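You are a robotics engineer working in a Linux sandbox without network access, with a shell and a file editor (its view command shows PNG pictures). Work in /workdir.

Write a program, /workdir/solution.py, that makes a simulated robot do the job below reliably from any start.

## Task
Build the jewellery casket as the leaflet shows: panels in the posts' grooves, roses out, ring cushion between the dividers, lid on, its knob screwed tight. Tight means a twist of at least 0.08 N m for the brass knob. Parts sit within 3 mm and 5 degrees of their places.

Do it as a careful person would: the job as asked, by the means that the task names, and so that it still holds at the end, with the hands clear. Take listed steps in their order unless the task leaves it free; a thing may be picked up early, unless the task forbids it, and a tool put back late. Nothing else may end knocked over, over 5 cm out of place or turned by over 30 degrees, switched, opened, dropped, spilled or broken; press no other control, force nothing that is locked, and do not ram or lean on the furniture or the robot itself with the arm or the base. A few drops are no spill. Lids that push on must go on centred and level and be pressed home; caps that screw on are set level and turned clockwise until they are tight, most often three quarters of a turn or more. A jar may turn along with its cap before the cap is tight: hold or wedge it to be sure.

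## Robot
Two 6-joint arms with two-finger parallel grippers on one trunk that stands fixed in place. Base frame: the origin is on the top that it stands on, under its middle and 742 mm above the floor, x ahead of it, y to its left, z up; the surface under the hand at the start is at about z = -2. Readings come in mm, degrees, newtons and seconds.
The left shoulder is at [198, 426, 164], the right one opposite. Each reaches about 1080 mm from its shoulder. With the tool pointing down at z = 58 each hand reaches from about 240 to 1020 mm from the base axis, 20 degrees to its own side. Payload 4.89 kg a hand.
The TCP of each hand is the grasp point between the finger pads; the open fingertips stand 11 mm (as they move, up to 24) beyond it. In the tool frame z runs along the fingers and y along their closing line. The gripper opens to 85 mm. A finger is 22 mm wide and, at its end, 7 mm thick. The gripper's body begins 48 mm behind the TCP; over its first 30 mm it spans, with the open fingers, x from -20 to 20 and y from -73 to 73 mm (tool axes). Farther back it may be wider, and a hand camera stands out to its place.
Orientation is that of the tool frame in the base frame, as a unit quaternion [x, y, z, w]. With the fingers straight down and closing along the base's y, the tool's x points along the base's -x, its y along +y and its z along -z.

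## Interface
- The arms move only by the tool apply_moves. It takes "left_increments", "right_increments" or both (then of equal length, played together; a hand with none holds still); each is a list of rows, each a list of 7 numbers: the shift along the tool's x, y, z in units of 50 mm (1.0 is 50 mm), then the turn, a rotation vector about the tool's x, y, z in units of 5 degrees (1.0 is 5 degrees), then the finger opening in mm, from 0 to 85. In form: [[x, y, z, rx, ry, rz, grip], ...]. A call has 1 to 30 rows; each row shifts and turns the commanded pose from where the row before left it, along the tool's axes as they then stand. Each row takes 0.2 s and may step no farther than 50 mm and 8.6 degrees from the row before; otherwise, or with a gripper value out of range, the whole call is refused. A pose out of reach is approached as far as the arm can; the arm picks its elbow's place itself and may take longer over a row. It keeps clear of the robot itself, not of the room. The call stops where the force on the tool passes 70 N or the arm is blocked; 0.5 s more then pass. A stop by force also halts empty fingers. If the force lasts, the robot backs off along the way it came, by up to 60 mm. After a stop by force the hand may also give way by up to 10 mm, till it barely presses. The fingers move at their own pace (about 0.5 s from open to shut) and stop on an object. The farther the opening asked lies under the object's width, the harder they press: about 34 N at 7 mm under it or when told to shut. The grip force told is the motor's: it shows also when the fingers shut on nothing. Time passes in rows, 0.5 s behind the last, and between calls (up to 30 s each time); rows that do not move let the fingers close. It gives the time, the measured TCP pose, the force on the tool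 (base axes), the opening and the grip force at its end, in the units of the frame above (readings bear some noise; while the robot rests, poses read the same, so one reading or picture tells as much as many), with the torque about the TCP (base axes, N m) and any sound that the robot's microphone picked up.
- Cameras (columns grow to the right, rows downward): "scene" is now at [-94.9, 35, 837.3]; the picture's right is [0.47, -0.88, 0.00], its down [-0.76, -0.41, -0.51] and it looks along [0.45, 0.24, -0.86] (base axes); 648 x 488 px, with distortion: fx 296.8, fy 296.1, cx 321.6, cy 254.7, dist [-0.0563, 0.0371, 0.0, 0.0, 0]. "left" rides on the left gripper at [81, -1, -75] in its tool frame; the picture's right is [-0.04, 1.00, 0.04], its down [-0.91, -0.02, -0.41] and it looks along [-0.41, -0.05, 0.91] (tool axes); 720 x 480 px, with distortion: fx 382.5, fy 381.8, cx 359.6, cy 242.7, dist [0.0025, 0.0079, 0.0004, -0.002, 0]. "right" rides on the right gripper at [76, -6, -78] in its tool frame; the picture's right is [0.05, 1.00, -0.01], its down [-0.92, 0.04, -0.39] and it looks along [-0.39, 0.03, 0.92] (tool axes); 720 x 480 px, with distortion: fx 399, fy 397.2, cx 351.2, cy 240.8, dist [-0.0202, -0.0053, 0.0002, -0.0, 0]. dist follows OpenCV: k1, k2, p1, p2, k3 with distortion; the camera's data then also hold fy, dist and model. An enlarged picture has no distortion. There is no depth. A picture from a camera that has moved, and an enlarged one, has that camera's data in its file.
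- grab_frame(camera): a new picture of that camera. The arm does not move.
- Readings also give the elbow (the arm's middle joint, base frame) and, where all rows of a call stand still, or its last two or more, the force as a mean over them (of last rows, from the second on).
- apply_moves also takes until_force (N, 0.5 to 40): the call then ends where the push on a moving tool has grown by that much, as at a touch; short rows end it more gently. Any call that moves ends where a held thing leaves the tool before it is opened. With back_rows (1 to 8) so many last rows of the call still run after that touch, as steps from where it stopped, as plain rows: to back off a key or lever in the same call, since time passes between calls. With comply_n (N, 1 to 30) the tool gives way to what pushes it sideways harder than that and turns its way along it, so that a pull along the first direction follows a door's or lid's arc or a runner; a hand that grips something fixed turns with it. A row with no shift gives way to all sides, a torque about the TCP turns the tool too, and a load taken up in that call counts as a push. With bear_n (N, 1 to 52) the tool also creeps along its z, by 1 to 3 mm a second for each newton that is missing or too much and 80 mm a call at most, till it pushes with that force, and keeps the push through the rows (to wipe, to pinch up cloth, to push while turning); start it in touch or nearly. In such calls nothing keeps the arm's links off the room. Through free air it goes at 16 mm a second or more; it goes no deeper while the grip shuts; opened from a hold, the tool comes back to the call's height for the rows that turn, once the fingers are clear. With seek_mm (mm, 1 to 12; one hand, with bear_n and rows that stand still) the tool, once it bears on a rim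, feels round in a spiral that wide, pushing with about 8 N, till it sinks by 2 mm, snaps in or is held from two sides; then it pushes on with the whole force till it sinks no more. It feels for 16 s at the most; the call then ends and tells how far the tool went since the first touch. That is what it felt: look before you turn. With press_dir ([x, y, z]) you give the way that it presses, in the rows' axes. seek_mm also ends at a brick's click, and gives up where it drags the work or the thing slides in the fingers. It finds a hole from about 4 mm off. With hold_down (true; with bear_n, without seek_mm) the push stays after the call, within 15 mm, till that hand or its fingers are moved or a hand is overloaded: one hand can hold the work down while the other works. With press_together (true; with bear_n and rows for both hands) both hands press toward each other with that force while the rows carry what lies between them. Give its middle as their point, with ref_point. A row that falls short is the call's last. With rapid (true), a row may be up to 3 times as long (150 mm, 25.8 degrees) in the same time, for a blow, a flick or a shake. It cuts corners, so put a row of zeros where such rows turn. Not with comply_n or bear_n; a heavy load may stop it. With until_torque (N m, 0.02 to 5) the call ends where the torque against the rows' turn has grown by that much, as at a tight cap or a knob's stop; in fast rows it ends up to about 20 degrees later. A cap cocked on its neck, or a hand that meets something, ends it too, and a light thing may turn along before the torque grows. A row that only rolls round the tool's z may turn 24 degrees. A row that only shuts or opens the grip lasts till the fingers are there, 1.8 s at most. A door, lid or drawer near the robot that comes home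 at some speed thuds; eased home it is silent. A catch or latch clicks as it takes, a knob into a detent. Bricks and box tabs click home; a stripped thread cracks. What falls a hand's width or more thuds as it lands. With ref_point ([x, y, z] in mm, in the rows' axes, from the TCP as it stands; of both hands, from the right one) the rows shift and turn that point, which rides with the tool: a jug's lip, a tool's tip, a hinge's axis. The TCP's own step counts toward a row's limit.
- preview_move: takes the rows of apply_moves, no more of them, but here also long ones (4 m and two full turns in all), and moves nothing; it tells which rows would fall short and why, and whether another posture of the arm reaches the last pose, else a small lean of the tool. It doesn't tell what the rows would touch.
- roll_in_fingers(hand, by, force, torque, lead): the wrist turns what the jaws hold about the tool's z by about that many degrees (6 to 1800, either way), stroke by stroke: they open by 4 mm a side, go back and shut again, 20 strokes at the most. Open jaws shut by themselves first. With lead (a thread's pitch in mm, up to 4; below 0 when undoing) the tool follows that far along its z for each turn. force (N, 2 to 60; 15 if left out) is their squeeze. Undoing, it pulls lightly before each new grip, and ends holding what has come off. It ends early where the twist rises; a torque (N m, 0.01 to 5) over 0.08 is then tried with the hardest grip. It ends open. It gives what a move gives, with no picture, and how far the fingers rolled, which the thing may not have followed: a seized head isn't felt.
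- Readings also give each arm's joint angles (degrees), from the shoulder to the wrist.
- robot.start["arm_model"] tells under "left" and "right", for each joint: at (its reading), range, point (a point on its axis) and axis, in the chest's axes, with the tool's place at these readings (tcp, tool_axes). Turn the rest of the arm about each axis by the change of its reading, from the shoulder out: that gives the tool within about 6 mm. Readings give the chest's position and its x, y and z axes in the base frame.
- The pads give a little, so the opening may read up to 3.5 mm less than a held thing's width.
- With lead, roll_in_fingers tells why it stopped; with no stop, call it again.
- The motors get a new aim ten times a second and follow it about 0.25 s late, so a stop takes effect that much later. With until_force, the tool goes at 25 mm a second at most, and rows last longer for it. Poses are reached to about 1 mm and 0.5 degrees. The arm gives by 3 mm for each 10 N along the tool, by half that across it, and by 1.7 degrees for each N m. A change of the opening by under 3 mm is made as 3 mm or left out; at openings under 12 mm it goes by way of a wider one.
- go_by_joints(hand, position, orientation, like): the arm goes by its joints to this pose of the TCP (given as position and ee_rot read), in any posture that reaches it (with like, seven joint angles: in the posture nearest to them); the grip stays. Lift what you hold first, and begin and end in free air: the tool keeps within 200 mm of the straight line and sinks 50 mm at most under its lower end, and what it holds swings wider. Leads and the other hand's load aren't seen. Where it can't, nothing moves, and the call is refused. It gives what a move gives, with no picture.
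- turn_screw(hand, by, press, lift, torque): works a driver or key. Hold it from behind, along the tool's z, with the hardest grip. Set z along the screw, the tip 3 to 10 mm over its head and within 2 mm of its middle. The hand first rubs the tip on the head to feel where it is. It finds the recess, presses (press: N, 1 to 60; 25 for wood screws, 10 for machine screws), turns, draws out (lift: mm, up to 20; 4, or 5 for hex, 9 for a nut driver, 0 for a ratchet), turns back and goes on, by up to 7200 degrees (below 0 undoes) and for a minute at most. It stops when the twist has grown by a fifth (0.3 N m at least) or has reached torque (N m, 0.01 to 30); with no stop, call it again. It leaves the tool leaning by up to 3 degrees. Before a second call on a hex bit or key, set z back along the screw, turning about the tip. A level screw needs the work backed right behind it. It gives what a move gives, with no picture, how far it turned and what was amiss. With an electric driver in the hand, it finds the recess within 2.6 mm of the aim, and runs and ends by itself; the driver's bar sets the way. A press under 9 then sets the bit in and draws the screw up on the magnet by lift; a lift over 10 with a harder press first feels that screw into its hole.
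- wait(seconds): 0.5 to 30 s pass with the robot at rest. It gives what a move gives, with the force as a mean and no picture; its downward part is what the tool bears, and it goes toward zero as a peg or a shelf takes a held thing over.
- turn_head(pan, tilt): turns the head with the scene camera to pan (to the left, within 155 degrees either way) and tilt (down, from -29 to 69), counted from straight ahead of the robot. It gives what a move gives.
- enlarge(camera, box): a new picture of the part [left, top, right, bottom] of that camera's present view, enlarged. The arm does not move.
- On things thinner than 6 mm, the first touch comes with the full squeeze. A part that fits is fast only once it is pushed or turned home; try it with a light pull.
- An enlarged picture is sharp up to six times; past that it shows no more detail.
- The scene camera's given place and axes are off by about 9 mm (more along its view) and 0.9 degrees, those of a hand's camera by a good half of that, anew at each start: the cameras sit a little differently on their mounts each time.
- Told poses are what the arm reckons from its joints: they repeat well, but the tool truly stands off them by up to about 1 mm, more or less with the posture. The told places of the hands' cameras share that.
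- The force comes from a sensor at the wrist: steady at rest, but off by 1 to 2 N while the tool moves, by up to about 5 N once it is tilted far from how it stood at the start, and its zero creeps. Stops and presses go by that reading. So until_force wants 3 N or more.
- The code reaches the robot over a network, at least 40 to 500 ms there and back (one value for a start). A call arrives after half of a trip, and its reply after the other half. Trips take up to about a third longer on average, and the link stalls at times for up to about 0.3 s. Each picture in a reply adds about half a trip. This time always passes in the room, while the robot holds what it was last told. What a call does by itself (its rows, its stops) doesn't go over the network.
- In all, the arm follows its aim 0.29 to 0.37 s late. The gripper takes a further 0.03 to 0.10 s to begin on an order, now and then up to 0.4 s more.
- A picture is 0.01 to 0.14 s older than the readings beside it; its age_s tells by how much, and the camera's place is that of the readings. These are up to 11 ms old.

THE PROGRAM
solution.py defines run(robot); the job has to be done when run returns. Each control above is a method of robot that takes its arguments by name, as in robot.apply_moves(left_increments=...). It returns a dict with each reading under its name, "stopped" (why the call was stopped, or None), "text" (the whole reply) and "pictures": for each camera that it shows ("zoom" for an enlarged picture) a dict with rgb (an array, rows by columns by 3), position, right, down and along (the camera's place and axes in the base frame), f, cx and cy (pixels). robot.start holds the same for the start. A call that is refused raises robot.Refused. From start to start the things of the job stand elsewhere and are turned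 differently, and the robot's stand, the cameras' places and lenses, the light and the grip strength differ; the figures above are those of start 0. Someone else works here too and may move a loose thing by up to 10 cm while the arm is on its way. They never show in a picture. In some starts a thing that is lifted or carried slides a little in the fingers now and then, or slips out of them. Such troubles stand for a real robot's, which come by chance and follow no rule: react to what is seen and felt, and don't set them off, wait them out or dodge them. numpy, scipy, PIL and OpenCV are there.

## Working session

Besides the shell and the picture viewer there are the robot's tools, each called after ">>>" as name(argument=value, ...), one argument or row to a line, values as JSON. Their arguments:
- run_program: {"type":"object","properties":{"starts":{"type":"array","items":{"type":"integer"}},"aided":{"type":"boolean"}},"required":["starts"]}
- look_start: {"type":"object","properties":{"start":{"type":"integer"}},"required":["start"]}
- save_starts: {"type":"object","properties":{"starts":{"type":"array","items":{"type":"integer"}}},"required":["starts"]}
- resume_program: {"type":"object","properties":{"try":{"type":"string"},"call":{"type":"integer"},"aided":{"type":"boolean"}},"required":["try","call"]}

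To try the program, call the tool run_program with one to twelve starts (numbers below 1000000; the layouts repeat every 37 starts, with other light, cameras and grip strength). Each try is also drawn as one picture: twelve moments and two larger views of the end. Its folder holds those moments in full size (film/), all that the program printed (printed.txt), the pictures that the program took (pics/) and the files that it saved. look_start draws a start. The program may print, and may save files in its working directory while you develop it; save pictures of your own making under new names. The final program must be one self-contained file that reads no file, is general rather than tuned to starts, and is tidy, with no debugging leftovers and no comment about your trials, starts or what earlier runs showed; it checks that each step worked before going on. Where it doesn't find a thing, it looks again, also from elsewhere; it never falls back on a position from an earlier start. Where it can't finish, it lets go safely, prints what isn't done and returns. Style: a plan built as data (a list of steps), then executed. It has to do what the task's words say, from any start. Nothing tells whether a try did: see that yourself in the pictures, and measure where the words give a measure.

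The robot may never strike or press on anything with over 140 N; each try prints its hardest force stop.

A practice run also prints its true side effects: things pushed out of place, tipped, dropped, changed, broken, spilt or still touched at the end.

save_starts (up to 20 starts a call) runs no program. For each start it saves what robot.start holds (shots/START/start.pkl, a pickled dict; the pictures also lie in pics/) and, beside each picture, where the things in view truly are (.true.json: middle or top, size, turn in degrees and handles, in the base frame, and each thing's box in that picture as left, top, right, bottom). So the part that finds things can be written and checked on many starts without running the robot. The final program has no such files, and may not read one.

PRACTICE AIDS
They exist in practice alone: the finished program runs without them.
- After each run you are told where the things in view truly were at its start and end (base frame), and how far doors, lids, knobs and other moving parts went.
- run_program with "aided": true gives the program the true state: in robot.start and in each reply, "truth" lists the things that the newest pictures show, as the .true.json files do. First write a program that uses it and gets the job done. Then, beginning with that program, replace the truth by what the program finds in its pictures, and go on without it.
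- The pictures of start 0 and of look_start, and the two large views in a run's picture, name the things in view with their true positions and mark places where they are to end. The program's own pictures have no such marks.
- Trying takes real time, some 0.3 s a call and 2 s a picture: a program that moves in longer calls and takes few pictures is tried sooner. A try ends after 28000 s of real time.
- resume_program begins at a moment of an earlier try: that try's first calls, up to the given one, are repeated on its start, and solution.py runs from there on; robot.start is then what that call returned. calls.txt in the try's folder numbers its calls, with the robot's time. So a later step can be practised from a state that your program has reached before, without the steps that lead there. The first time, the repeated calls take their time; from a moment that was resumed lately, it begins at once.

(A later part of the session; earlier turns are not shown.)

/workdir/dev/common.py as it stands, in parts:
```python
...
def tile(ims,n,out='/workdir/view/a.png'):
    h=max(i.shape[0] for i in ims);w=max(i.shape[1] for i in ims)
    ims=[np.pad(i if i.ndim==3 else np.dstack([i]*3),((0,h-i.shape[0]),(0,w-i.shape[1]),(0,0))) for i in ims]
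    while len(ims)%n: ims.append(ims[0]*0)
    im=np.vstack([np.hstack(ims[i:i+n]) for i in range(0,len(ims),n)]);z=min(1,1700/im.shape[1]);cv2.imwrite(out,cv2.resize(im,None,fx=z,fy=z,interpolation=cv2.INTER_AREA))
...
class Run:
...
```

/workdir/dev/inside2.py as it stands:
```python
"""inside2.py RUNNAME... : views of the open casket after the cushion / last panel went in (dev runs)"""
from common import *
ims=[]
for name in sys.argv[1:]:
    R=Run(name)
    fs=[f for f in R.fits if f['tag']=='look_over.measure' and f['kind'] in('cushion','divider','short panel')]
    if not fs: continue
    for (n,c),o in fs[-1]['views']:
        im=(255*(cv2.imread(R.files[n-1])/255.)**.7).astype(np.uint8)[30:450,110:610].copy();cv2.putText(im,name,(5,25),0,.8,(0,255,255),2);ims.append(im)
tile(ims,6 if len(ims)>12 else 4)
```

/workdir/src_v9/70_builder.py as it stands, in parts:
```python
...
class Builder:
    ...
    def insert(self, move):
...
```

```bash
cd /workdir && sed -n 286,445p runs/032_start235/log.txt | cut -c1-200; sed -n 515,580p runs/032_start235/log.txt | cut -c1-200
```

```text
[552 653] track 0.72 [-0.27  0.14  0.01 -0.    0.02  0.01]
[552 653] INSPECT long panel [ 0.93 -0.62 -0.42  0.06  0.04 -0.22]
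[552 653] ==== PLAN 7 slide the short panels into the grooves, roses out
[552 653] ==== STEP 8 short panel
[556 653] MOVE short panel (493.2 525.8 2.6 yaw -135.3 tilt 0.0) pitch 0 cost 1.4 (388.1 215.9 19.0 yaw 134.7 tilt 0.0) True
[565 664] measure post 0.97 0.97 [-0.47 -0.2  -0.    0.01 -0.06 -0.26] (353.5 251.5 7.0 yaw -45.9 tilt 0.0)
[565 664] measure post 0.89 0.89 [ 0.4  -0.24  0.04 -0.03 -0.03 -1.75] (423.3 181.1 6.5 yaw 44.0 tilt 0.2)
[565 664] fitting 0.091 -0.426 -0.028 [ 0.41 -0.19 -0.23  0.37 -0.45 -0.4  -0.4  -0.45]
[573 674] measure short panel 0.88 0.81 [-0.6   0.37  0.15  0.15 -0.03 -0.11] (493.9 526.0 1.6 yaw -135.4 tilt 0.1)
[573 674] roses 3.0 4.3
[573 674] measure short panel 0.96 0.96 [ 0.02 -0.24  0.    0.01 -0.02  0.02] (493.7 526.1 1.6 yaw -135.4 tilt 0.2)
[575 679] settle 1 0.19 [ 0.11 -0.07 -0.32  0.19 -0.02  0.28]
[576 682] feel 32.6 of 32.3 False 4.0 [-0.1  0.1  0.7] [-0.01  0.01 -0.03] [ 0.04 -0.05 -0.01 -0.08]
[577 684] gripped 3.6 [0.  0.2 0.4]
[578 687] feel -16.3 of -16.0 False 5.0 [ 0.   0.2 -0.6] [-0.01  0.01 -0.  ] [ 0.21 -0.07 -0.   -0.  ]
[582 702] feel 16.3 of 19.7 True 3.0 [0.  0.5 0.9] [ 0.07 -0.   -0.03] [-0.39  0.33 -0.03  0.36]
[582 702] gauge -0.122
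[585 704] measure short panel 0.93 0.93 [ 0.26 -0.22 -0.    0.   -0.    0.  ] (391.8 220.0 77.2 yaw 134.4 tilt 0.1)
[585 704] hold [ 0.15  0.22 -0.28  0.    0.01 -0.  ]
[590 713] settle 5 0.28 [ 0.15 -0.05 -0.45 -0.11 -0.03 -0.05]
[591 719] feel 10.9 of 11.1 False 2.5 [ 0.3 -0.3  0.1] [ 0.01  0.08 -0.02] [ 0.1   0.87 -0.04  0.1 ]
[591 719] PECK [0. 0. 0.] False [ 0.01 -1.02 -7.98] [ 0.15 -0.86 -2.93]
[592 722] feel 9.6 of 8.5 False 3.0 [0.2 0.  0.1] [ 0.04  0.04 -0.02] [-0.16 -0.6  -0.09 -0.3 ]
[593 726] feel 28.0 of 28.2 False 3.0 [0.4 0.2 0. ] [ 0.08  0.02 -0.01] [-0.3  -0.32  0.27 -0.05]
[594 729] feel 4.7 of 8.2 True 5.0 [0.  0.  0.5] [-0.   -0.01  0.  ] [-1.08 -0.1   0.12  0.06]
[594 729] home? left -0.54 3.6
[595 730] opened 12.7 [-0.1 -0.1  0. ]
[604 739] measure short panel 0.92 0.91 [-0.98  0.02 -0.41 -0.2  -0.03 -0.  ] (389.0 215.6 18.6 yaw 134.7 tilt 0.2)
[604 739] roses 3.0 4.3
[604 739] track 0.74 [ 0.05 -0.14 -0.05 -0.01  0.01  0.05]
[604 739] INSPECT short panel [-0.96 -0.45 -0.34 -0.19 -0.02 -0.09]
[604 739] ==== STEP 9 short panel
[607 739] MOVE short panel (521.6 484.5 2.6 yaw -102.0 tilt 0.3) pitch 0 cost 1.9 (495.6 322.6 19.1 yaw -45.2 tilt 0.1) True
[616 748] measure post 0.90 0.88 [-0.44 -0.16  0.01 -0.02  0.05 -0.87] (530.1 288.2 6.7 yaw 134.7 tilt 0.1)
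[616 748] measure post 0.97 0.97 [-0.07 -0.03  0.    0.02  0.01  0.58] (461.4 357.5 6.7 yaw -134.2 tilt 0.1)
[616 748] fitting -0.046 0.398 0.082 [-0.46  0.34  0.4  -0.47  0.46  0.33  0.34  0.46]
[624 757] measure short panel 0.85 0.71 [-0.3   0.59 -0.13 -0.02  0.    0.06] (522.2 484.7 1.3 yaw -102.0 tilt 0.0)
[624 757] roses 3.0 4.3
[624 757] measure short panel 0.77 0.77 [ 0.07  0.12 -0.   -0.   -0.01  0.02] (522.3 484.6 1.3 yaw -102.0 tilt 0.0)
[626 761] settle 1 0.60 [ 0.39  0.17 -0.11 -0.19 -0.13 -0.04]
[627 765] feel 32.2 of 32.1 False 4.0 [ 0.   0.  -0.4] [ 0.03  0.   -0.03] [ 0.13 -0.07  0.16 -0.2 ]
[628 766] gripped 3.6 [0.1 0.  0.1]
[629 770] feel -15.9 of -16.0 False 5.0 [0.5 0.  0. ] [ 0.07 -0.    0.  ] [-0.36 -0.23  0.   -0.  ]
[633 783] feel 16.1 of 19.2 True 3.0 [-0.2  0.1  0.7] [ 0.03 -0.03 -0.03] [-0.05  0.04  0.14  0.01]
[633 783] gauge -0.368
[636 785] measure short panel 0.97 0.97 [ 0.51  0.23 -0.   -0.   -0.    0.  ] (493.5 319.7 77.5 yaw -45.1 tilt 0.2)
[636 785] hold [-0.62  0.23 -0.09  0.   -0.16 -0.  ]
[640 792] settle 4 0.28 [ 0.18  0.09  0.05  0.02 -0.17  0.01]
[641 799] feel 8.8 of 10.7 True 2.5 [ 0.3 -0.3  1.2] [ 0.03  0.06 -0.02] [1.21 0.3  0.44 0.01]
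[641 799] PECK [0. 0. 0.] True [-1.53  0.26 -6.66] [-1.35  0.28 -0.98]
[642 800] feel -9.1 of -8.8 False 10.0 [ 0.4 -0.4 -0.1] [-0.    0.08  0.01] [ 0.19  0.37 -0.17  0.01]
[644 804] settle 2 0.97 [-0.22 -0.2  -0.28 -0.05 -0.02 -0.13]
[645 809] feel 8.5 of 11.0 True 2.5 [ 0.  -0.2  1.5] [ 0.    0.06 -0.03] [ 0.97  0.02 -0.02 -0.13]
[645 809] PECK [-0.7  0.1 -0.4] True [-1.58  0.25 -5.72] [-1.44 -0.46 -0.75]
[646 810] feel -8.4 of -8.2 False 10.0 [ 0.3 -0.4 -0.1] [-0.01  0.09 -0.  ] [-0.3   0.01 -0.02 -0.13]
[647 812] settle 1 0.73 [-0.23  0.11 -0.08  0.18 -0.11  0.22]
[648 817] feel 8.2 of 10.8 True 2.5 [0.4 0.2 0.5] [ 0.06  0.03 -0.05] [ 0.13  0.18 -0.11  0.22]
[648 817] PECK [-1.4  0.3  1.1] True [-1.36  0.16 -5.55] [-1.22  1.3  -0.73]
[649 819] feel -7.8 of -8.1 False 10.0 [0.3 0.5 0.2] [ 0.09 -0.02 -0.  ] [-0.32  0.04  0.37 -0.26]
[655 829] settle 6 0.80 [-0.45 -0.05  0.01 -0.1   0.13  0.07]
[656 834] feel 8.3 of 10.7 True 2.5 [ 0.  -0.5  0.8] [-0.03  0.05 -0.02] [ 0.19 -0.26  0.08  0.07]
[656 834] PECK [-1.4  0.2  0.5] True [-1.59 -0.13 -5.9 ] [-1.44  0.28 -0.77]
[657 836] feel -8.5 of -8.3 False 10.0 [0.6 0.2 0.1] [0.08 0.01 0.01] [-0.08 -0.12  0.08  0.07]
[661 843] settle 4 1.04 [ 0.33 -0.24  0.15  0.04 -0.07 -0.02]
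[662 848] feel 7.9 of 10.6 True 2.5 [ 0.5 -0.2  1.1] [ 0.06  0.07 -0.02] [ 0.35  0.33 -0.   -0.01]
[662 848] PECK [-1.4  0.1 -1.2] True [-1.66  0.28 -5.53] [-1.51 -1.04 -0.54]
[663 850] feel -7.7 of -8.0 False 10.0 [ 0.2 -0.1 -0.3] [-0.02  0.06 -0.  ] [ 0.32 -0.52 -0.   -0.01]
[665 853] settle 2 0.77 [ 0.1   0.21 -0.16  0.13  0.04  0.13]
[666 859] feel 8.3 of 10.9 True 2.5 [0.2 0.2 1.1] [ 0.05 -0.01 -0.01] [0.67 0.35 0.04 0.13]
[666 859] PECK [-1.5  0.1  1.1] True [-2.12  0.25 -5.66] [-1.97  1.45 -0.61]
[667 860] feel -8.1 of -8.1 False 10.0 [ 0.1 -0.6  0.4] [-0.03  0.08 -0.  ] [ 0.1   0.49 -0.15 -0.29]
[672 869] settle 5 0.34 [ 0.12 -0.05  0.24 -0.02 -0.17  0.07]
[673 874] feel 8.1 of 10.5 True 2.5 [ 0.6 -0.2  0.9] [ 0.04  0.07 -0.03] [ 0.07 -0.12  0.28  0.07]
[673 874] PECK [-1.6  0.1 -1.9] True [-1.83  0.08 -6.03] [-1.64 -1.81 -0.61]
[674 876] feel -8.0 of -8.3 False 10.0 [ 0.7 -0.6 -0.1] [ 0.02  0.15 -0.04] [-0.17  0.09  0.28  0.07]
[676 879] settle 2 0.50 [-0.04 -0.19 -0.07 -0.12 -0.24  0.04]
[677 884] feel 8.2 of 10.8 True 2.5 [ 0.1 -0.6  0.7] [-0.02  0.08 -0.02] [ 0.47 -0.12 -0.13  0.04]
[677 884] PECK [-1.7  0.1  0.6] True [-1.98  0.   -5.54] [-1.85  0.57 -0.74]
[678 886] feel -7.8 of -8.1 False 10.0 [ 0.2 -0.1 -0.2] [ 0.02  0.06 -0.02] [ 0.08  0.1  -0.24  0.04]
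[681 891] settle 3 1.04 [-0.32 -0.    0.02  0.06 -0.17 -0.03]
[682 896] feel 8.5 of 10.7 True 2.5 [ 0.6 -0.1  1.1] [ 0.07  0.06 -0.02] [ 0.93 -0.31  0.34 -0.03]
[682 896] PECK [-1.7  0.1  2.3] True [-2.87 -0.19 -6.28] [-2.67  1.96 -0.76]
[683 898] feel -8.3 of -8.5 False 10.0 [0.2 0.2 0.9] [0.04 0.01 0.02] [-0.47  0.29 -0.07 -0.03]
[685 902] settle 2 0.90 [-0.21 -0.3   0.02 -0.2  -0.09  0.14]
[686 907] feel 8.2 of 10.7 True 2.5 [-0.3 -0.3  1.6] [-0.05 -0.04 -0.  ] [ 0.22 -0.44  0.02 -0.33]
[686 907] PECK [-1.8  0.1 -0.5] True [-1.97  0.03 -5.75] [-1.82 -1.07 -0.72]
[687 909] feel -8.1 of -8.2 False 10.0 [-0.1 -0.8  0.2] [-0.08  0.05  0.03] [-0.07 -0.01 -0.11  0.15]
[690 914] settle 3 0.98 [ 0.09  0.27 -0.16  0.02  0.45 -0.01]
[691 919] feel 8.4 of 10.9 True 2.5 [ 0.2 -0.2  2.1] [ 0.01  0.05 -0.02] [ 0.08 -0.16 -0.11  0.1 ]
[691 919] PECK [-1.8  0.1 -0.2] True [-1.71 -0.27 -5.65] [-1.58 -0.41 -0.82]
[692 920] feel -7.9 of -8.2 False 10.0 [0.4 0.3 0.5] [ 0.09 -0.   -0.01] [-0.02  0.05 -0.22  0.06]
[697 929] settle 5 0.70 [ 0.29 -0.01 -0.05 -0.2   0.02 -0.01]
[698 934] feel 8.2 of 10.8 True 2.5 [ 1.  -0.2  1.3] [ 0.1   0.11 -0.01] [ 0.79  0.07  0.09 -0.01]
[698 934] PECK [-1.8  0.  -2.6] True [-2.6   0.09 -5.7 ] [-2.42 -2.52 -0.57]
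[699 936] feel -8.0 of -8.1 False 10.0 [-0.2  0.5  0. ] [ 0.04 -0.07  0.  ] [-0.28 -0.02  0.13  0.12]
[703 943] settle 4 0.50 [-0.19 -0.17 -0.48 -0.25 -0.04  0.06]
[704 948] feel 8.5 of 11.2 True 2.5 [0.8 0.  1.1] [ 0.04  0.05 -0.02] [ 0.93 -0.2   0.14  0.18]
[704 948] PECK [-1.8  0.   2.6] True [-2.79 -0.47 -5.64] [-2.59  2.4  -0.43]
[705 950] feel -7.8 of -8.0 False 10.0 [ 0.7 -0.4  0. ] [0.04 0.1  0.  ] [-0.15  0.04 -0.01  0.08]
[709 957] settle 4 0.65 [ 0.03  0.1   0.24 -0.08  0.13 -0.02]
[710 962] feel 8.0 of 10.5 True 2.5 [0.1 0.4 1.1] [ 0.06 -0.02 -0.01] [ 0.33 -0.04  0.13 -0.02]
[710 962] PECK [-1.9  0.   1. ] True [-2.26  0.04 -5.83] [-2.1   1.   -0.63]
[711 964] feel -8.2 of -8.2 False 10.0 [ 0.  -0.6  0.5] [-0.07  0.04 -0.  ] [ 0.47  0.37  0.13 -0.02]
[711 964] TROUBLE the short panel does not find its seat 
[712 965] gripped 3.6 [ 0.1 -0.4  0.7]
[713 972] feel -73.3 of -72.0 False 6.0 [-0.5 -0.6 -0.1] [-0.11  0.02  0.01] [ 2.12 -0.38  0.    0.  ]
[718 980] feel 14.7 of 14.7 False 4.0 [ 0.3 -0.4  1. ] [-0.04  0.06 -0.01] [-0.32  0.21 -0.01  0.05]
[719 984] feel 10.3 of 18.0 True 3.5 [-0.1  0.2  0.5] [ 0.02 -0.04 -0.02] [-0.09 -0.16 -0.01  0.05]
[720 986] opened 12.7 [-0.2  0.1  0.9]
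[723 990] ==== PLAN 3 find the parts
[768 1036] ==== STEP 10 survey
[768 1036] plinth match 0.52
[768 1036] track 0.72 [ 0.4  -0.13  0.43 -0.01 -0.02  0.  ]
[768 1036] recheck lid 0.94 0.90 [-0.05 -0.08  0.1   0.02 -0.    0.  ]
[768 1036] recheck cushion 0.71 0.67 [-0.42  0.15 -0.91  0.06  3.09  0.01]
[768 1036] recheck short panel 0.81 0.81 [-0.38  0.12  1.19  0.38 -0.29 -0.  ]
[768 1036] recheck divider 0.79 0.76 [ 0.13 -0.22 -0.01 -0.14 -0.02  0.12]
[768 1036] recheck divider 0.72 0.71 [ 0.08 -0.1   0.22  0.59 -0.05  0.16]
[768 1036] recheck knob 0.71 0.78 [ 0.49 -0.1   0.01 -0.3  -1.09 -5.04]
[768 1036] roses 3.0 10.387
[768 1036] reseat post 0.72
[768 1036] reseat post 0.78
[768 1036] reseat post 0.74
[768 1036] reseat post 0.76
[768 1036] reseat long panel 0.87
[768 1036] reseat long panel 0.86
[768 1036] reseat short panel 0.85
[768 1036] survey ['lid', 'cushion', 'short panel', 'divider', 'divider', 'knob']
[768 1036] ==== STEP 11 short panel
[772 1036] MOVE short panel (581.0 322.4 2.7 yaw -15.4 tilt 0.5) pitch 0 cost 1.5 (495.2 322.4 19.5 yaw -45.2 tilt 0.0) True
[781 1051] measure post 0.87 0.85 [-0.3  -0.2  -0.04  0.    0.06 -0.39] (530.1 288.0 7.1 yaw 134.3 tilt 0.1)
[781 1051] measure post 0.97 0.97 [-0.31 -0.13  0.    0.03  0.01  0.09] (461.1 357.6 7.1 yaw -134.2 tilt 0.1)
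[781 1051] fitting -0.011 0.666 0.035 [-0.21  0.17  0.24 -0.24  0.69  0.64  0.64  0.69]
[789 1062] measure short panel 0.97 0.94 [-0.32 -0.11  0.06  0.03  0.02  0.02] (580.6 322.4 1.5 yaw -15.3 tilt 0.0)
[789 1062] roses 3.0 3.255
[789 1062] measure short panel 0.96 0.96 [ 0.2  -0.    0.01  0.   -0.01  0.02] (580.8 322.4 1.5 yaw -15.3 tilt 0.0)
[791 1066] settle 1 0.26 [ 0.14  0.12  0.1   0.23 -0.15  0.09]
[792 1070] feel 32.5 of 31.9 False 4.0 [0.5 0.  1.2] [ 0.03  0.07 -0.02] [-0.18  0.08  0.24  0.09]
[793 1072] gripped 3.6 [ 0.3 -0.2  0.6]
[794 1075] feel -16.8 of -16.0 False 5.0 [ 0.8 -0.5  0.3] [-0.04  0.12  0.01] [-0.23  0.27  0.    0.  ]
[798 1087] feel 16.2 of 19.4 True 3.0 [ 0.2 -1.   1.6] [-0.06  0.16 -0.05] [-0.36 -0.35 -0.24  0.44]
[798 1087] gauge -0.265
[801 1089] measure short panel 0.98 0.98 [ 0.28 -0.24  0.   -0.    0.    0.01] (492.7 318.8 78.0 yaw -45.6 tilt 0.3)
[801 1089] hold [-0.1  -0.23 -0.6   0.   -0.24 -0.01]
[804 1094] settle 3 0.80 [ 0.24  0.09 -0.39 -0.07  0.15 -0.04]
[805 1101] feel 11.4 of 11.1 False 2.5 [ 0.6 -0.7  0.3] [ 0.    0.13 -0.02] [ 0.27  0.3  -0.4  -0.03]
[805 1101] PECK [0. 0. 0.] False [-0.03  0.27 -8.2 ] [ 0.08  0.22 -3.83]
[806 1104] feel 7.9 of 7.9 False 3.0 [ 0.5 -1.2  1.2] [-0.07  0.17 -0.02] [ 0.07  0.29  0.06 -0.04]
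[807 1108] feel 30.2 of 29.3 False 3.0 [ 0.6 -0.8  0.9] [0.05 0.16 0.  ] [ 0.14  0.08  0.16 -0.04]
[808 1110] feel 4.2 of 7.1 True 5.0 [ 1.1 -1.   0.6] [ 0.04  0.21 -0.02] [ 0.01  0.08  0.06 -0.04]
[808 1110] home? left -1.09 3.6
[809 1112] opened 12.7 [ 1.3 -0.7  0.4]
[818 1120] measure short panel 0.84 0.77 [-0.28 -2.85 -0.43 -4.02  0.05  0.05] (493.4 321.1 19.1 yaw -45.2 tilt 4.0)
[818 1120] roses 3.0 4.318
[818 1120] track 0.74 [-0.03 -0.26  0.01 -0.01  0.    0.13]
[818 1120] INSPECT short panel [ 0.13 -2.22 -0.44 -4.03  0.04 -0.05]
[818 1120] ==== STEP 12 divider
[823 1120] MOVE divider (584.8 433.0 2.8 yaw 13.9 tilt 0.3) pitch 0 cost 1.1 (426.5 254.6 19.5 yaw -45.1 tilt 0.0) True
[831 1131] measure plinth 0.81 0.72 [-0.21 -0.05 -0.04  0.   -0.01 -0.17] (441.3 269.5 2.0 yaw -135.3 tilt 0.0)
[831 1131] measure long panel 0.94 0.92 [ 0.31  0.44  0.02 -0.    0.01  0.04] (475.5 235.3 19.0 yaw -134.8 tilt 1.2)
[947 1330] PECK [0. 0. 0.] False [-0.21 -0.39 -3.38]
[948 1334] feel 12.6 of 13.2 False 3.0 [ 0.9 -0.1  0.9] [-0.09 -0.11 -0.01] [-0.36 -0.31 -0.14  0.28]
[949 1335] opened 43.6 [0.8 0.1 0.8]
[955 1348] feel 15.9 of 18.6 True 4.0 [0.4 0.1 1.4] [-0.04 -0.03 -0.01] [-0.16  0.35 -0.15  0.  ]
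[955 1348] pressed, left -0.34
[964 1357] measure cushion 0.86 0.84 [ 0.1  -0.6  -0.22 -0.11  0.07 -0.15] (441.5 269.4 24.8 yaw -135.5 tilt 0.2)
[964 1357] track 0.68 [ 0.11  0.   -0.    0.02  0.01 -0.05]
[964 1357] INSPECT cushion [-0.35  0.14 -0.56 -0.13  0.07 -0.21]
[964 1357] ==== STEP 15 lid
[970 1357] MOVE lid (297.2 119.6 11.3 yaw -136.3 tilt 0.2) pitch 0 cost 1.0 (441.1 269.2 61.0 yaw -135.3 tilt 0.0) True
[976 1369] measure short panel 0.85 0.81 [ 0.23  0.16  0.01 -0.1  -0.   -0.12] (388.0 215.6 19.0 yaw 134.5 tilt 0.3)
[976 1369] measure short panel 0.75 0.73 [-0.11  0.2   0.    0.01  0.01  0.2 ] (493.5 321.1 19.0 yaw -45.1 tilt 4.0)
[976 1369] measure long panel 0.72 0.53 [ 0.32 -0.3  -0.02  0.    0.01  0.03] (475.6 234.7 18.9 yaw -135.3 tilt 1.2)
[976 1369] measure long panel 0.89 0.87 [-0.26  0.39 -0.01  0.14  0.01  0.03] (407.1 304.3 19.0 yaw 44.7 tilt 0.4)
[976 1369] fitting -0.651 0.648 -0.024 [ 0.18 -1.42 -1.08 -0.28  0.58  0.63  0.74  0.64]
[984 1379] measure lid 0.89 0.86 [-0.32  0.32 -0.87 -0.11 -0.18 -0.02] (297.7 119.6 10.4 yaw -136.3 tilt 0.0)
[984 1379] measure lid 0.94 0.94 [ 0.02 -0.24  0.13 -0.23  0.04  0.07] (297.5 119.8 10.5 yaw -136.2 tilt 0.2)
[987 1386] settle 2 0.89 [-0.62  0.05  0.25  0.05  0.21  0.  ]
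[988 1389] feel 31.1 of 31.7 False 4.0 [ 0.5 -0.3  1. ] [-0.04  0.1  -0.02] [-0.61  0.39 -0.22 -0.  ]
[989 1391] gripped 4.4 [ 0.7 -0.1  1. ]
[990 1394] feel -16.1 of -16.0 False 5.0 [ 0.4 -0.5 -0.8] [-0.07  0.08  0.  ] [ 0.15 -0.56  0.02  0.  ]
[993 1399] measure lid 0.92 0.92 [-0.01  0.51  0.06  0.33 -0.06 -0.11] (442.2 270.2 91.2 yaw -135.4 tilt 0.3)
[993 1399] hold [ 0.21 -0.11  0.59  0.21 -0.02  0.11]
[997 1406] settle 4 0.55 [0.05 0.02 0.27 0.14 0.11 0.11]
[998 1409] feel 5.6 of 5.4 False 2.5 [ 0.9  0.  -0.4] [ 0.    0.13 -0.02] [ 0.67 -0.35 -0.18 -0.36]
[998 1409] PECK [0. 0. 0.] False [ 0.44 -0.38 -3.37]
[999 1412] feel 3.6 of 6.3 True 5.0 [ 0.9 -0.8  0.9] [-0.16  0.13 -0.03] [-0.65  0.12 -0.    0.22]
[999 1412] home? left -1.34 4.4
[1000 1414] opened 14.0 [ 1.  -1.1  0.4]
[1009 1422] measure lid 0.93 0.92 [-0.53  0.05 -1.53 -0.09 -0.04 -0.19] (442.4 269.5 59.5 yaw -135.5 tilt 0.1)
[1009 1422] INSPECT lid [-1.18  0.7  -1.53 -0.09 -0.04 -0.21]
[1009 1422] ==== STEP 16 knob
[1017 1422] MOVE knob (163.7 141.9 3.0 yaw -145.7 tilt 1.6) pitch 0 cost 1.5 (441.1 269.2 74.3 yaw -15.3 tilt 0.0) True
[1023 1432] measure lid 0.93 0.90 [ 0.15  0.06 -0.    0.09 -0.04 -0.03] (442.4 269.4 59.5 yaw -135.5 tilt 0.1)
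[1023 1432] fitting 1.177 0.535 -0.244 [1.23 1.23 1.13 1.13 0.49 0.58 0.58 0.49]
[1031 1442] measure knob 0.73 0.71 [-0.59  0.33 -0.66  0.82  1.24 -2.3 ] (164.4 141.9 2.4 yaw -148.0 tilt 0.7)
[1031 1442] measure knob 0.81 0.81 [-0.08  0.15  0.27 -0.25  0.16  0.  ] (164.5 141.8 2.6 yaw -148.0 tilt 0.4)
[1033 1446] settle 1 0.82 [ 0.09  0.57  0.32 -0.16  0.04  0.21]
[1034 1450] feel 30.7 of 31.7 False 4.0 [ 1.  -0.7  1.1] [ 0.2  -0.06 -0.01] [ 0.31  0.38 -0.02 -0.3 ]
[1035 1451] gripped 22.4 [-0.1  0.2  2.4]
[1036 1454] feel -16.5 of -16.0 False 5.0 [ 0.9 -0.4  0. ] [ 0.13 -0.09  0.01] [-0.18 -0.47  0.   -0.  ]
[1041 1472] feel 14.9 of 19.2 True 3.0 [ 1.8 -1.   1.7] [-0.07  0.3  -0.03] [-0.24 -0.09  0.16  0.23]
[1041 1472] gauge 0.812
[1044 1474] measure knob 0.86 0.86 [ 0.18 -0.12  0.05 -0.26  0.22  0.  ] (441.4 264.9 93.4 yaw -15.7 tilt 0.5)
[1044 1474] hold [-0.58  0.03  1.74  0.26  0.28 -0.  ]
[1049 1483] settle 5 0.79 [ 0.18  0.32  0.15  0.21 -0.28  0.12]
[1050 1486] feel 6.2 of 5.5 False 3.0 [ 1.1 -0.7  0.9] [-0.08  0.19  0.  ] [0.09 0.35 0.22 0.12]
[1050 1486] PECK [0. 0. 0.] False [-0.22  0.39 -3.85]
[1051 1504] screw [-0.71 -0.32  0.6  -0.13 -0.   79.64] [ 0.4 -0.9  1. ] 32.8
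[1052 1506] opened 32.8 [ 0.4 -0.8  1.5]
[1061 1515] measure knob 0.82 0.81 [ 0.34 -0.19 -0.21 -0.12 -0.11  1.96] (442.5 269.6 77.7 yaw -13.7 tilt 0.1)
[1061 1515] INSPECT knob [ 1.29  0.74  3.47 -0.04  0.11  1.6 ]
[1061 1515] ==== PLAN 12 screw the knob tight
[1064 1525] feel 44.5 of 44.8 False 4.0 [ 1.1 -0.9  1.2] [-0.15  0.17 -0.04] [-0.41 -0.28 -0.11 -0.02]
[1065 1543] screw [ 0.33  0.59  0.5  -0.29  0.35 79.89] [ 1.4 -1.7  1. ] 32.8
[1067 1566] screw [-0.37 -0.43  0.14  0.33  0.07 79.75] [ 1.2 -0.9  1.4] 34.1
[1069 1588] screw [-0.39  0.12  0.05 -0.18  0.39 79.6 ] [ 1.1 -0.7  1.3] 32.8
[1071 1610] screw [ 0.41 -0.92  1.16  0.    0.11 80.28] [ 0.7 -1.5  1. ] 33.5
[1073 1632] screw [-0.42  0.67  0.07 -0.08  0.5  80.03] [ 1.3 -1.1  1.3] 32.8
[1075 1655] screw [-0.12  0.71  0.43  0.16  0.19 80.04] [ 1.3 -1.   1.5] 34.1
[1077 1682] screw [ 0.78  0.57 -1.01  0.1  -0.29  4.98] [ 0.6 -1.3  0.9] 33.1
[1078 1684] gripped 22.4 [ 0.6 -0.7  1.1]
[1079 1686] twist 1.7 of -40.0 True [ 1.1 -1.   1.9] [0.15 0.18 0.07]
[1080 1687] opened 32.0 [ 1.1 -0.9  1.7]
[1089 1696] measure knob 0.79 0.77 [-0.35  0.51  0.52  0.12  0.01  0.32] (442.3 270.1 73.3 yaw -13.3 tilt 0.2)
[1089 1696] knob gap 5.001 0.516
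```

```bash
cd /workdir && python dev/inside2.py 032_start235 032_start232 032_start239 032_start243
```

```text
(no output)
```

View /workdir/view/a.png

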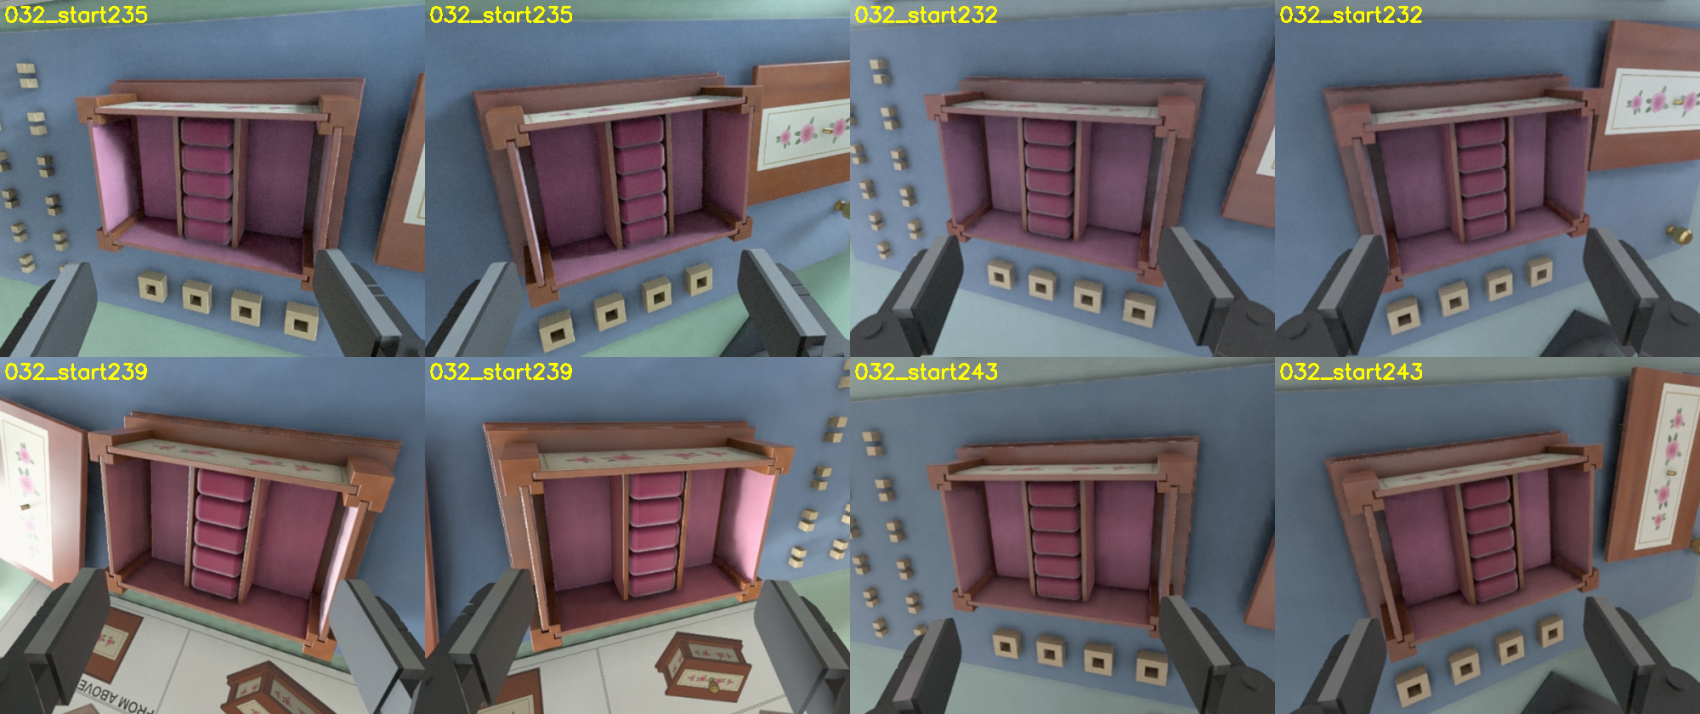

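```bash
cd /workdir && grep -h "INSPECT .* panel" runs/0{26,28,32}_*/log.txt | awk '{$1="";$2="";print}' | python -c "
import sys,re,numpy as np
rows=[]
for l in sys.stdin:
    k=l.split('[')[0].strip();v=np.array(list(map(float,re.findall(r'-?\d+\.\d*(?:e[-+]\d+)?',l.split('[')[1]))))
    rows.append((k,v))
for k in set(r[0] for r in rows):
    a=np.array([v for kk,v in rows if kk==k]);print(k,len(a));print(np.round(np.sort(np.abs(a[:,3]))[-14:],2));print(np.round(np.sort(np.abs(a[:,1]))[-14:],2))
"
```

```text
INSPECT short panel 70
[0.21 0.23 0.24 0.25 0.28 0.28 0.3  0.34 0.49 0.5  0.7  1.33 4.03 4.09]
[0.75 0.76 0.78 0.79 0.79 0.83 0.84 0.92 1.07 1.18 1.29 1.41 2.22 3.5 ]
INSPECT long panel 70
[0.33 0.37 0.41 0.43 0.48 0.49 0.49 0.72 0.72 0.9  1.05 1.22 1.42 1.95]
[0.77 0.79 0.8  0.8  0.81 0.82 0.85 0.86 0.88 0.97 1.   1.38 1.57 1.7 ]
```

```bash
cd /workdir && cat dev/common.py && grep -l "INSPECT short panel.* 4.09\|INSPECT short panel.*-4.09" runs/0{26,28,32}_*/log.txt; cat > /tmp/z.py <<'E'
import sys; sys.path.insert(0,'/workdir/dev')
from common import *
R=Run('032_start235')
ims=[]
for f in R.fits:
    print(f['tag'],f['kind'],[v[0] for v in f['views']]) if f['kind'] in('short panel','post') and len(f['views'])<4 else None
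E
python /tmp/z.py | tail -30
```

```text
import sys,glob,pickle,types,json,time
sys.path.insert(0,'/workdir/dev')
import numpy as np,cv2
np.set_printoptions(suppress=True,precision=2,linewidth=170)
S=types.ModuleType('sol');sys.modules['sol']=S
for f in sorted(glob.glob('/workdir/src/[0-9]*.py')): exec(compile(open(f).read(),f,'exec'),S.__dict__)
def draw(view,parts,others=(),crop=None,zoom=1,fing=False,gamma=.8):
    im=(255*(view.rgb[:,:,::-1]/255.)**gamma).astype(np.uint8)
    o=np.zeros(2)
    if crop is not None:
        px=view.project(np.vstack([p.hull().corners() for p in parts]));c=(px.min(0)+px.max(0))/2;h=max((px.max(0)-px.min(0)).max()/2*1.25,20)
        zoom=crop/(2*h);o=c-h;im=cv2.warpAffine(im,np.array([[zoom,0,-o[0]*zoom],[0,zoom,-o[1]*zoom]]),(crop,crop),flags=cv2.INTER_CUBIC)
    else: im=cv2.warpAffine(im,np.array([[zoom,0,0],[0,zoom,0.]]),(int(720*zoom),int(480*zoom)),flags=cv2.INTER_CUBIC)
    for p in parts:
        oth=list(others)+[b for q in parts if q is not p for b in q.boxes()]
        pts=S.outline(p,view,oth)[0]
        for q in (view.project(pts)-o)*zoom: cv2.circle(im,tuple(np.round(q*16).astype(int).tolist()),8,(0,255,0),-1,cv2.LINE_AA,4)
    if fing:
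        for b in view.fingers(): cv2.polylines(im,[cv2.convexHull(np.round((view.project(b.corners())-o)*zoom).astype(np.int32))],True,(0,255,255),1)
    return im
def tile(ims,n,out='/workdir/view/a.png'):
    h=max(i.shape[0] for i in ims);w=max(i.shape[1] for i in ims)
    ims=[np.pad(i if i.ndim==3 else np.dstack([i]*3),((0,h-i.shape[0]),(0,w-i.shape[1]),(0,0))) for i in ims]
    while len(ims)%n: ims.append(ims[0]*0)
    im=np.vstack([np.hstack(ims[i:i+n]) for i in range(0,len(ims),n)]);z=min(1,1700/im.shape[1]);cv2.imwrite(out,cv2.resize(im,None,fx=z,fy=z,interpolation=cv2.INTER_AREA))
NAMES={'corner post':'post','long rose panel':'long panel','short rose panel':'short panel','divider':'divider','ring cushion':'cushion','casket lid':'lid','brass knob':'knob','casket plinth':'plinth'}
def loadall(path):
    out=[];f=open(path,'rb')
    while True:
        try: out.append(pickle.load(f))
        except EOFError: return out
class Run:
    def __init__(s,name):
        s.dir='/workdir/runs/'+name;s.rec={r[0]:r for r in loadall(s.dir+'/rec.pkl')}
        s.files=dict(zip([n for n,r in s.rec.items() if r[1] in('grab_frame','enlarge') and isinstance(r[3],dict)][::-1],sorted(glob.glob(s.dir+'/pics/*.png'),key=lambda f:-int(f.split('/')[-1].split('_')[0]))))
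        try: s.fits=loadall(s.dir+'/fits.pkl')
        except FileNotFoundError: s.fits=[]
    def picture(s,n,cam):
        p=dict(s.rec[n][3]['pictures'][cam]);p['rgb']=cv2.imread(s.files[n])[:,:,::-1].copy();return p
    def case(s,f):
        lens=S.Lens(f['mount'],f['corr'])
        return (S.Part(f['kind'],S.shape_of(f['kind'],f['scale']),f['pose']),[S.View(s.picture(*i),lens,o) for i,o in f['views']],[S.Box(b[:16].reshape(4,4).astype(float),b[16:].astype(float)) for b in f['others']])
S.log=print;S.P=lambda T:'(%.1f %.1f %.1f yaw %.1f tilt %.1f)' % (*T[:3, 3], S.heading(T[:3, 0]), S.angle_between(T[:3, 2], S.Z))
def states(R): return loadall(R.dir+'/state.pkl')
def bench_of(st):
    B=S.Bench(st['board'],st['scale']);B.plinth.pose=st['plinth'];B.loose=[B.part(k,p) for k,p in st['loose']]
    for seat,p in zip(B.seats,st['seats']): seat.part=None if p is None else B.part(seat.kind,p)
    return B
def survey_of(name,which=-1):
    """bench and views of a survey"""
    R=Run(name);sts=states(R);sv=[s for s in sts if s.get('views')]
    if sv: st=sv[which];ids=st['views']
    else:
        ends=[int(l[1:].split()[0]) for l in open(R.dir+'/log.txt') if '] survey [' in l];n=ends[which]
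        st=next(s for s in sts if s['n']>=n);ids=[((k,'left'),0.) for k in sorted(R.files) if k<=n][-15:]
    lens=S.Lens(*st['arm'][:2])
    return R,bench_of(st),[S.View(R.picture(*i),lens,o) for i,o in ids]
runs/032_start239/log.txt
pick.measure post [(426, 'zoom')]
check_hold.measure post [(438, 'zoom')]
look_over.measure post [(448, 'zoom'), (452, 'zoom')]
look_over.set_facing post [(448, 'zoom'), (452, 'zoom')]
look_over.set_facing post [(448, 'zoom'), (452, 'zoom')]
look_over.set_facing post [(448, 'zoom'), (452, 'zoom')]
look_over.set_facing post [(448, 'zoom'), (452, 'zoom')]
sight_seat.measure post [(460, 'zoom')]
sight_seat.measure post [(461, 'zoom'), (465, 'zoom')]
sight_seat.measure post [(509, 'zoom')]
sight_seat.measure post [(510, 'zoom'), (514, 'zoom')]
sight_seat.measure post [(560, 'zoom')]
sight_seat.measure post [(561, 'zoom'), (565, 'zoom')]
pick.measure short panel [(569, 'zoom'), (573, 'zoom')]
pick.measure short panel [(573, 'zoom')]
check_hold.measure short panel [(585, 'zoom')]
look_over.measure short panel [(600, 'zoom'), (604, 'zoom')]
sight_seat.measure post [(611, 'zoom'), (616, 'zoom')]
sight_seat.measure post [(612, 'zoom')]
pick.measure short panel [(620, 'zoom'), (624, 'zoom')]
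pick.measure short panel [(624, 'zoom')]
check_hold.measure short panel [(636, 'zoom')]
sight_seat.measure post [(776, 'zoom'), (781, 'zoom')]
sight_seat.measure post [(777, 'zoom')]
pick.measure short panel [(785, 'zoom'), (789, 'zoom')]
pick.measure short panel [(789, 'zoom')]
check_hold.measure short panel [(801, 'zoom')]
look_over.measure short panel [(814, 'zoom'), (818, 'zoom')]
sight_seat.measure short panel [(973, 'left'), (976, 'left')]
sight_seat.measure short panel [(973, 'left'), (976, 'left')]
```

```bash
cd /workdir && cat > /tmp/z.py <<'E'
import sys; sys.path.insert(0,'/workdir/dev')
from common import *
R=Run(sys.argv[1])
ims=[]
for n in map(int,sys.argv[2:]):
    im=(255*(cv2.imread(R.files[n])/255.)**.7).astype(np.uint8);cv2.putText(im,str(n),(5,25),0,.8,(0,255,255),2);ims.append(im);print(n,im.shape)
tile(ims,2 if len(ims)<5 else 3)
E
python /tmp/z.py 032_start235 814 818 611 612 616 636; grep -n "panel\|TROUBLE" runs/032_start239/log.txt | grep "INSPECT\|TROUBLE\|reseat\|STEP"
```

```text
814 (482, 720, 3)
818 (482, 720, 3)
611 (482, 720, 3)
612 (482, 720, 3)
616 (482, 720, 3)
636 (482, 720, 3)
188:[301 428] ==== STEP 6 long panel
215:[350 504] INSPECT long panel [ 0.07  0.77 -0.17  0.2  -0.   -0.06]
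216:[350 504] ==== STEP 7 long panel
250:[397 589] TROUBLE the long panel was wedged and has to be gripped anew 
274:[453 655] reseat long panel 0.77
276:[453 655] ==== STEP 9 long panel
303:[508 746] INSPECT long panel [-0.46 -0.37 -0.32 -0.12  0.    0.1 ]
304:[508 746] ==== STEP 10 short panel
331:[559 826] INSPECT short panel [-0.15 -3.5  -0.22 -4.09 -0.09  0.75]
332:[559 826] ==== STEP 11 short panel
359:[610 911] INSPECT short panel [ 0.95 -0.46 -0.08  0.12 -0.19  0.27]
```

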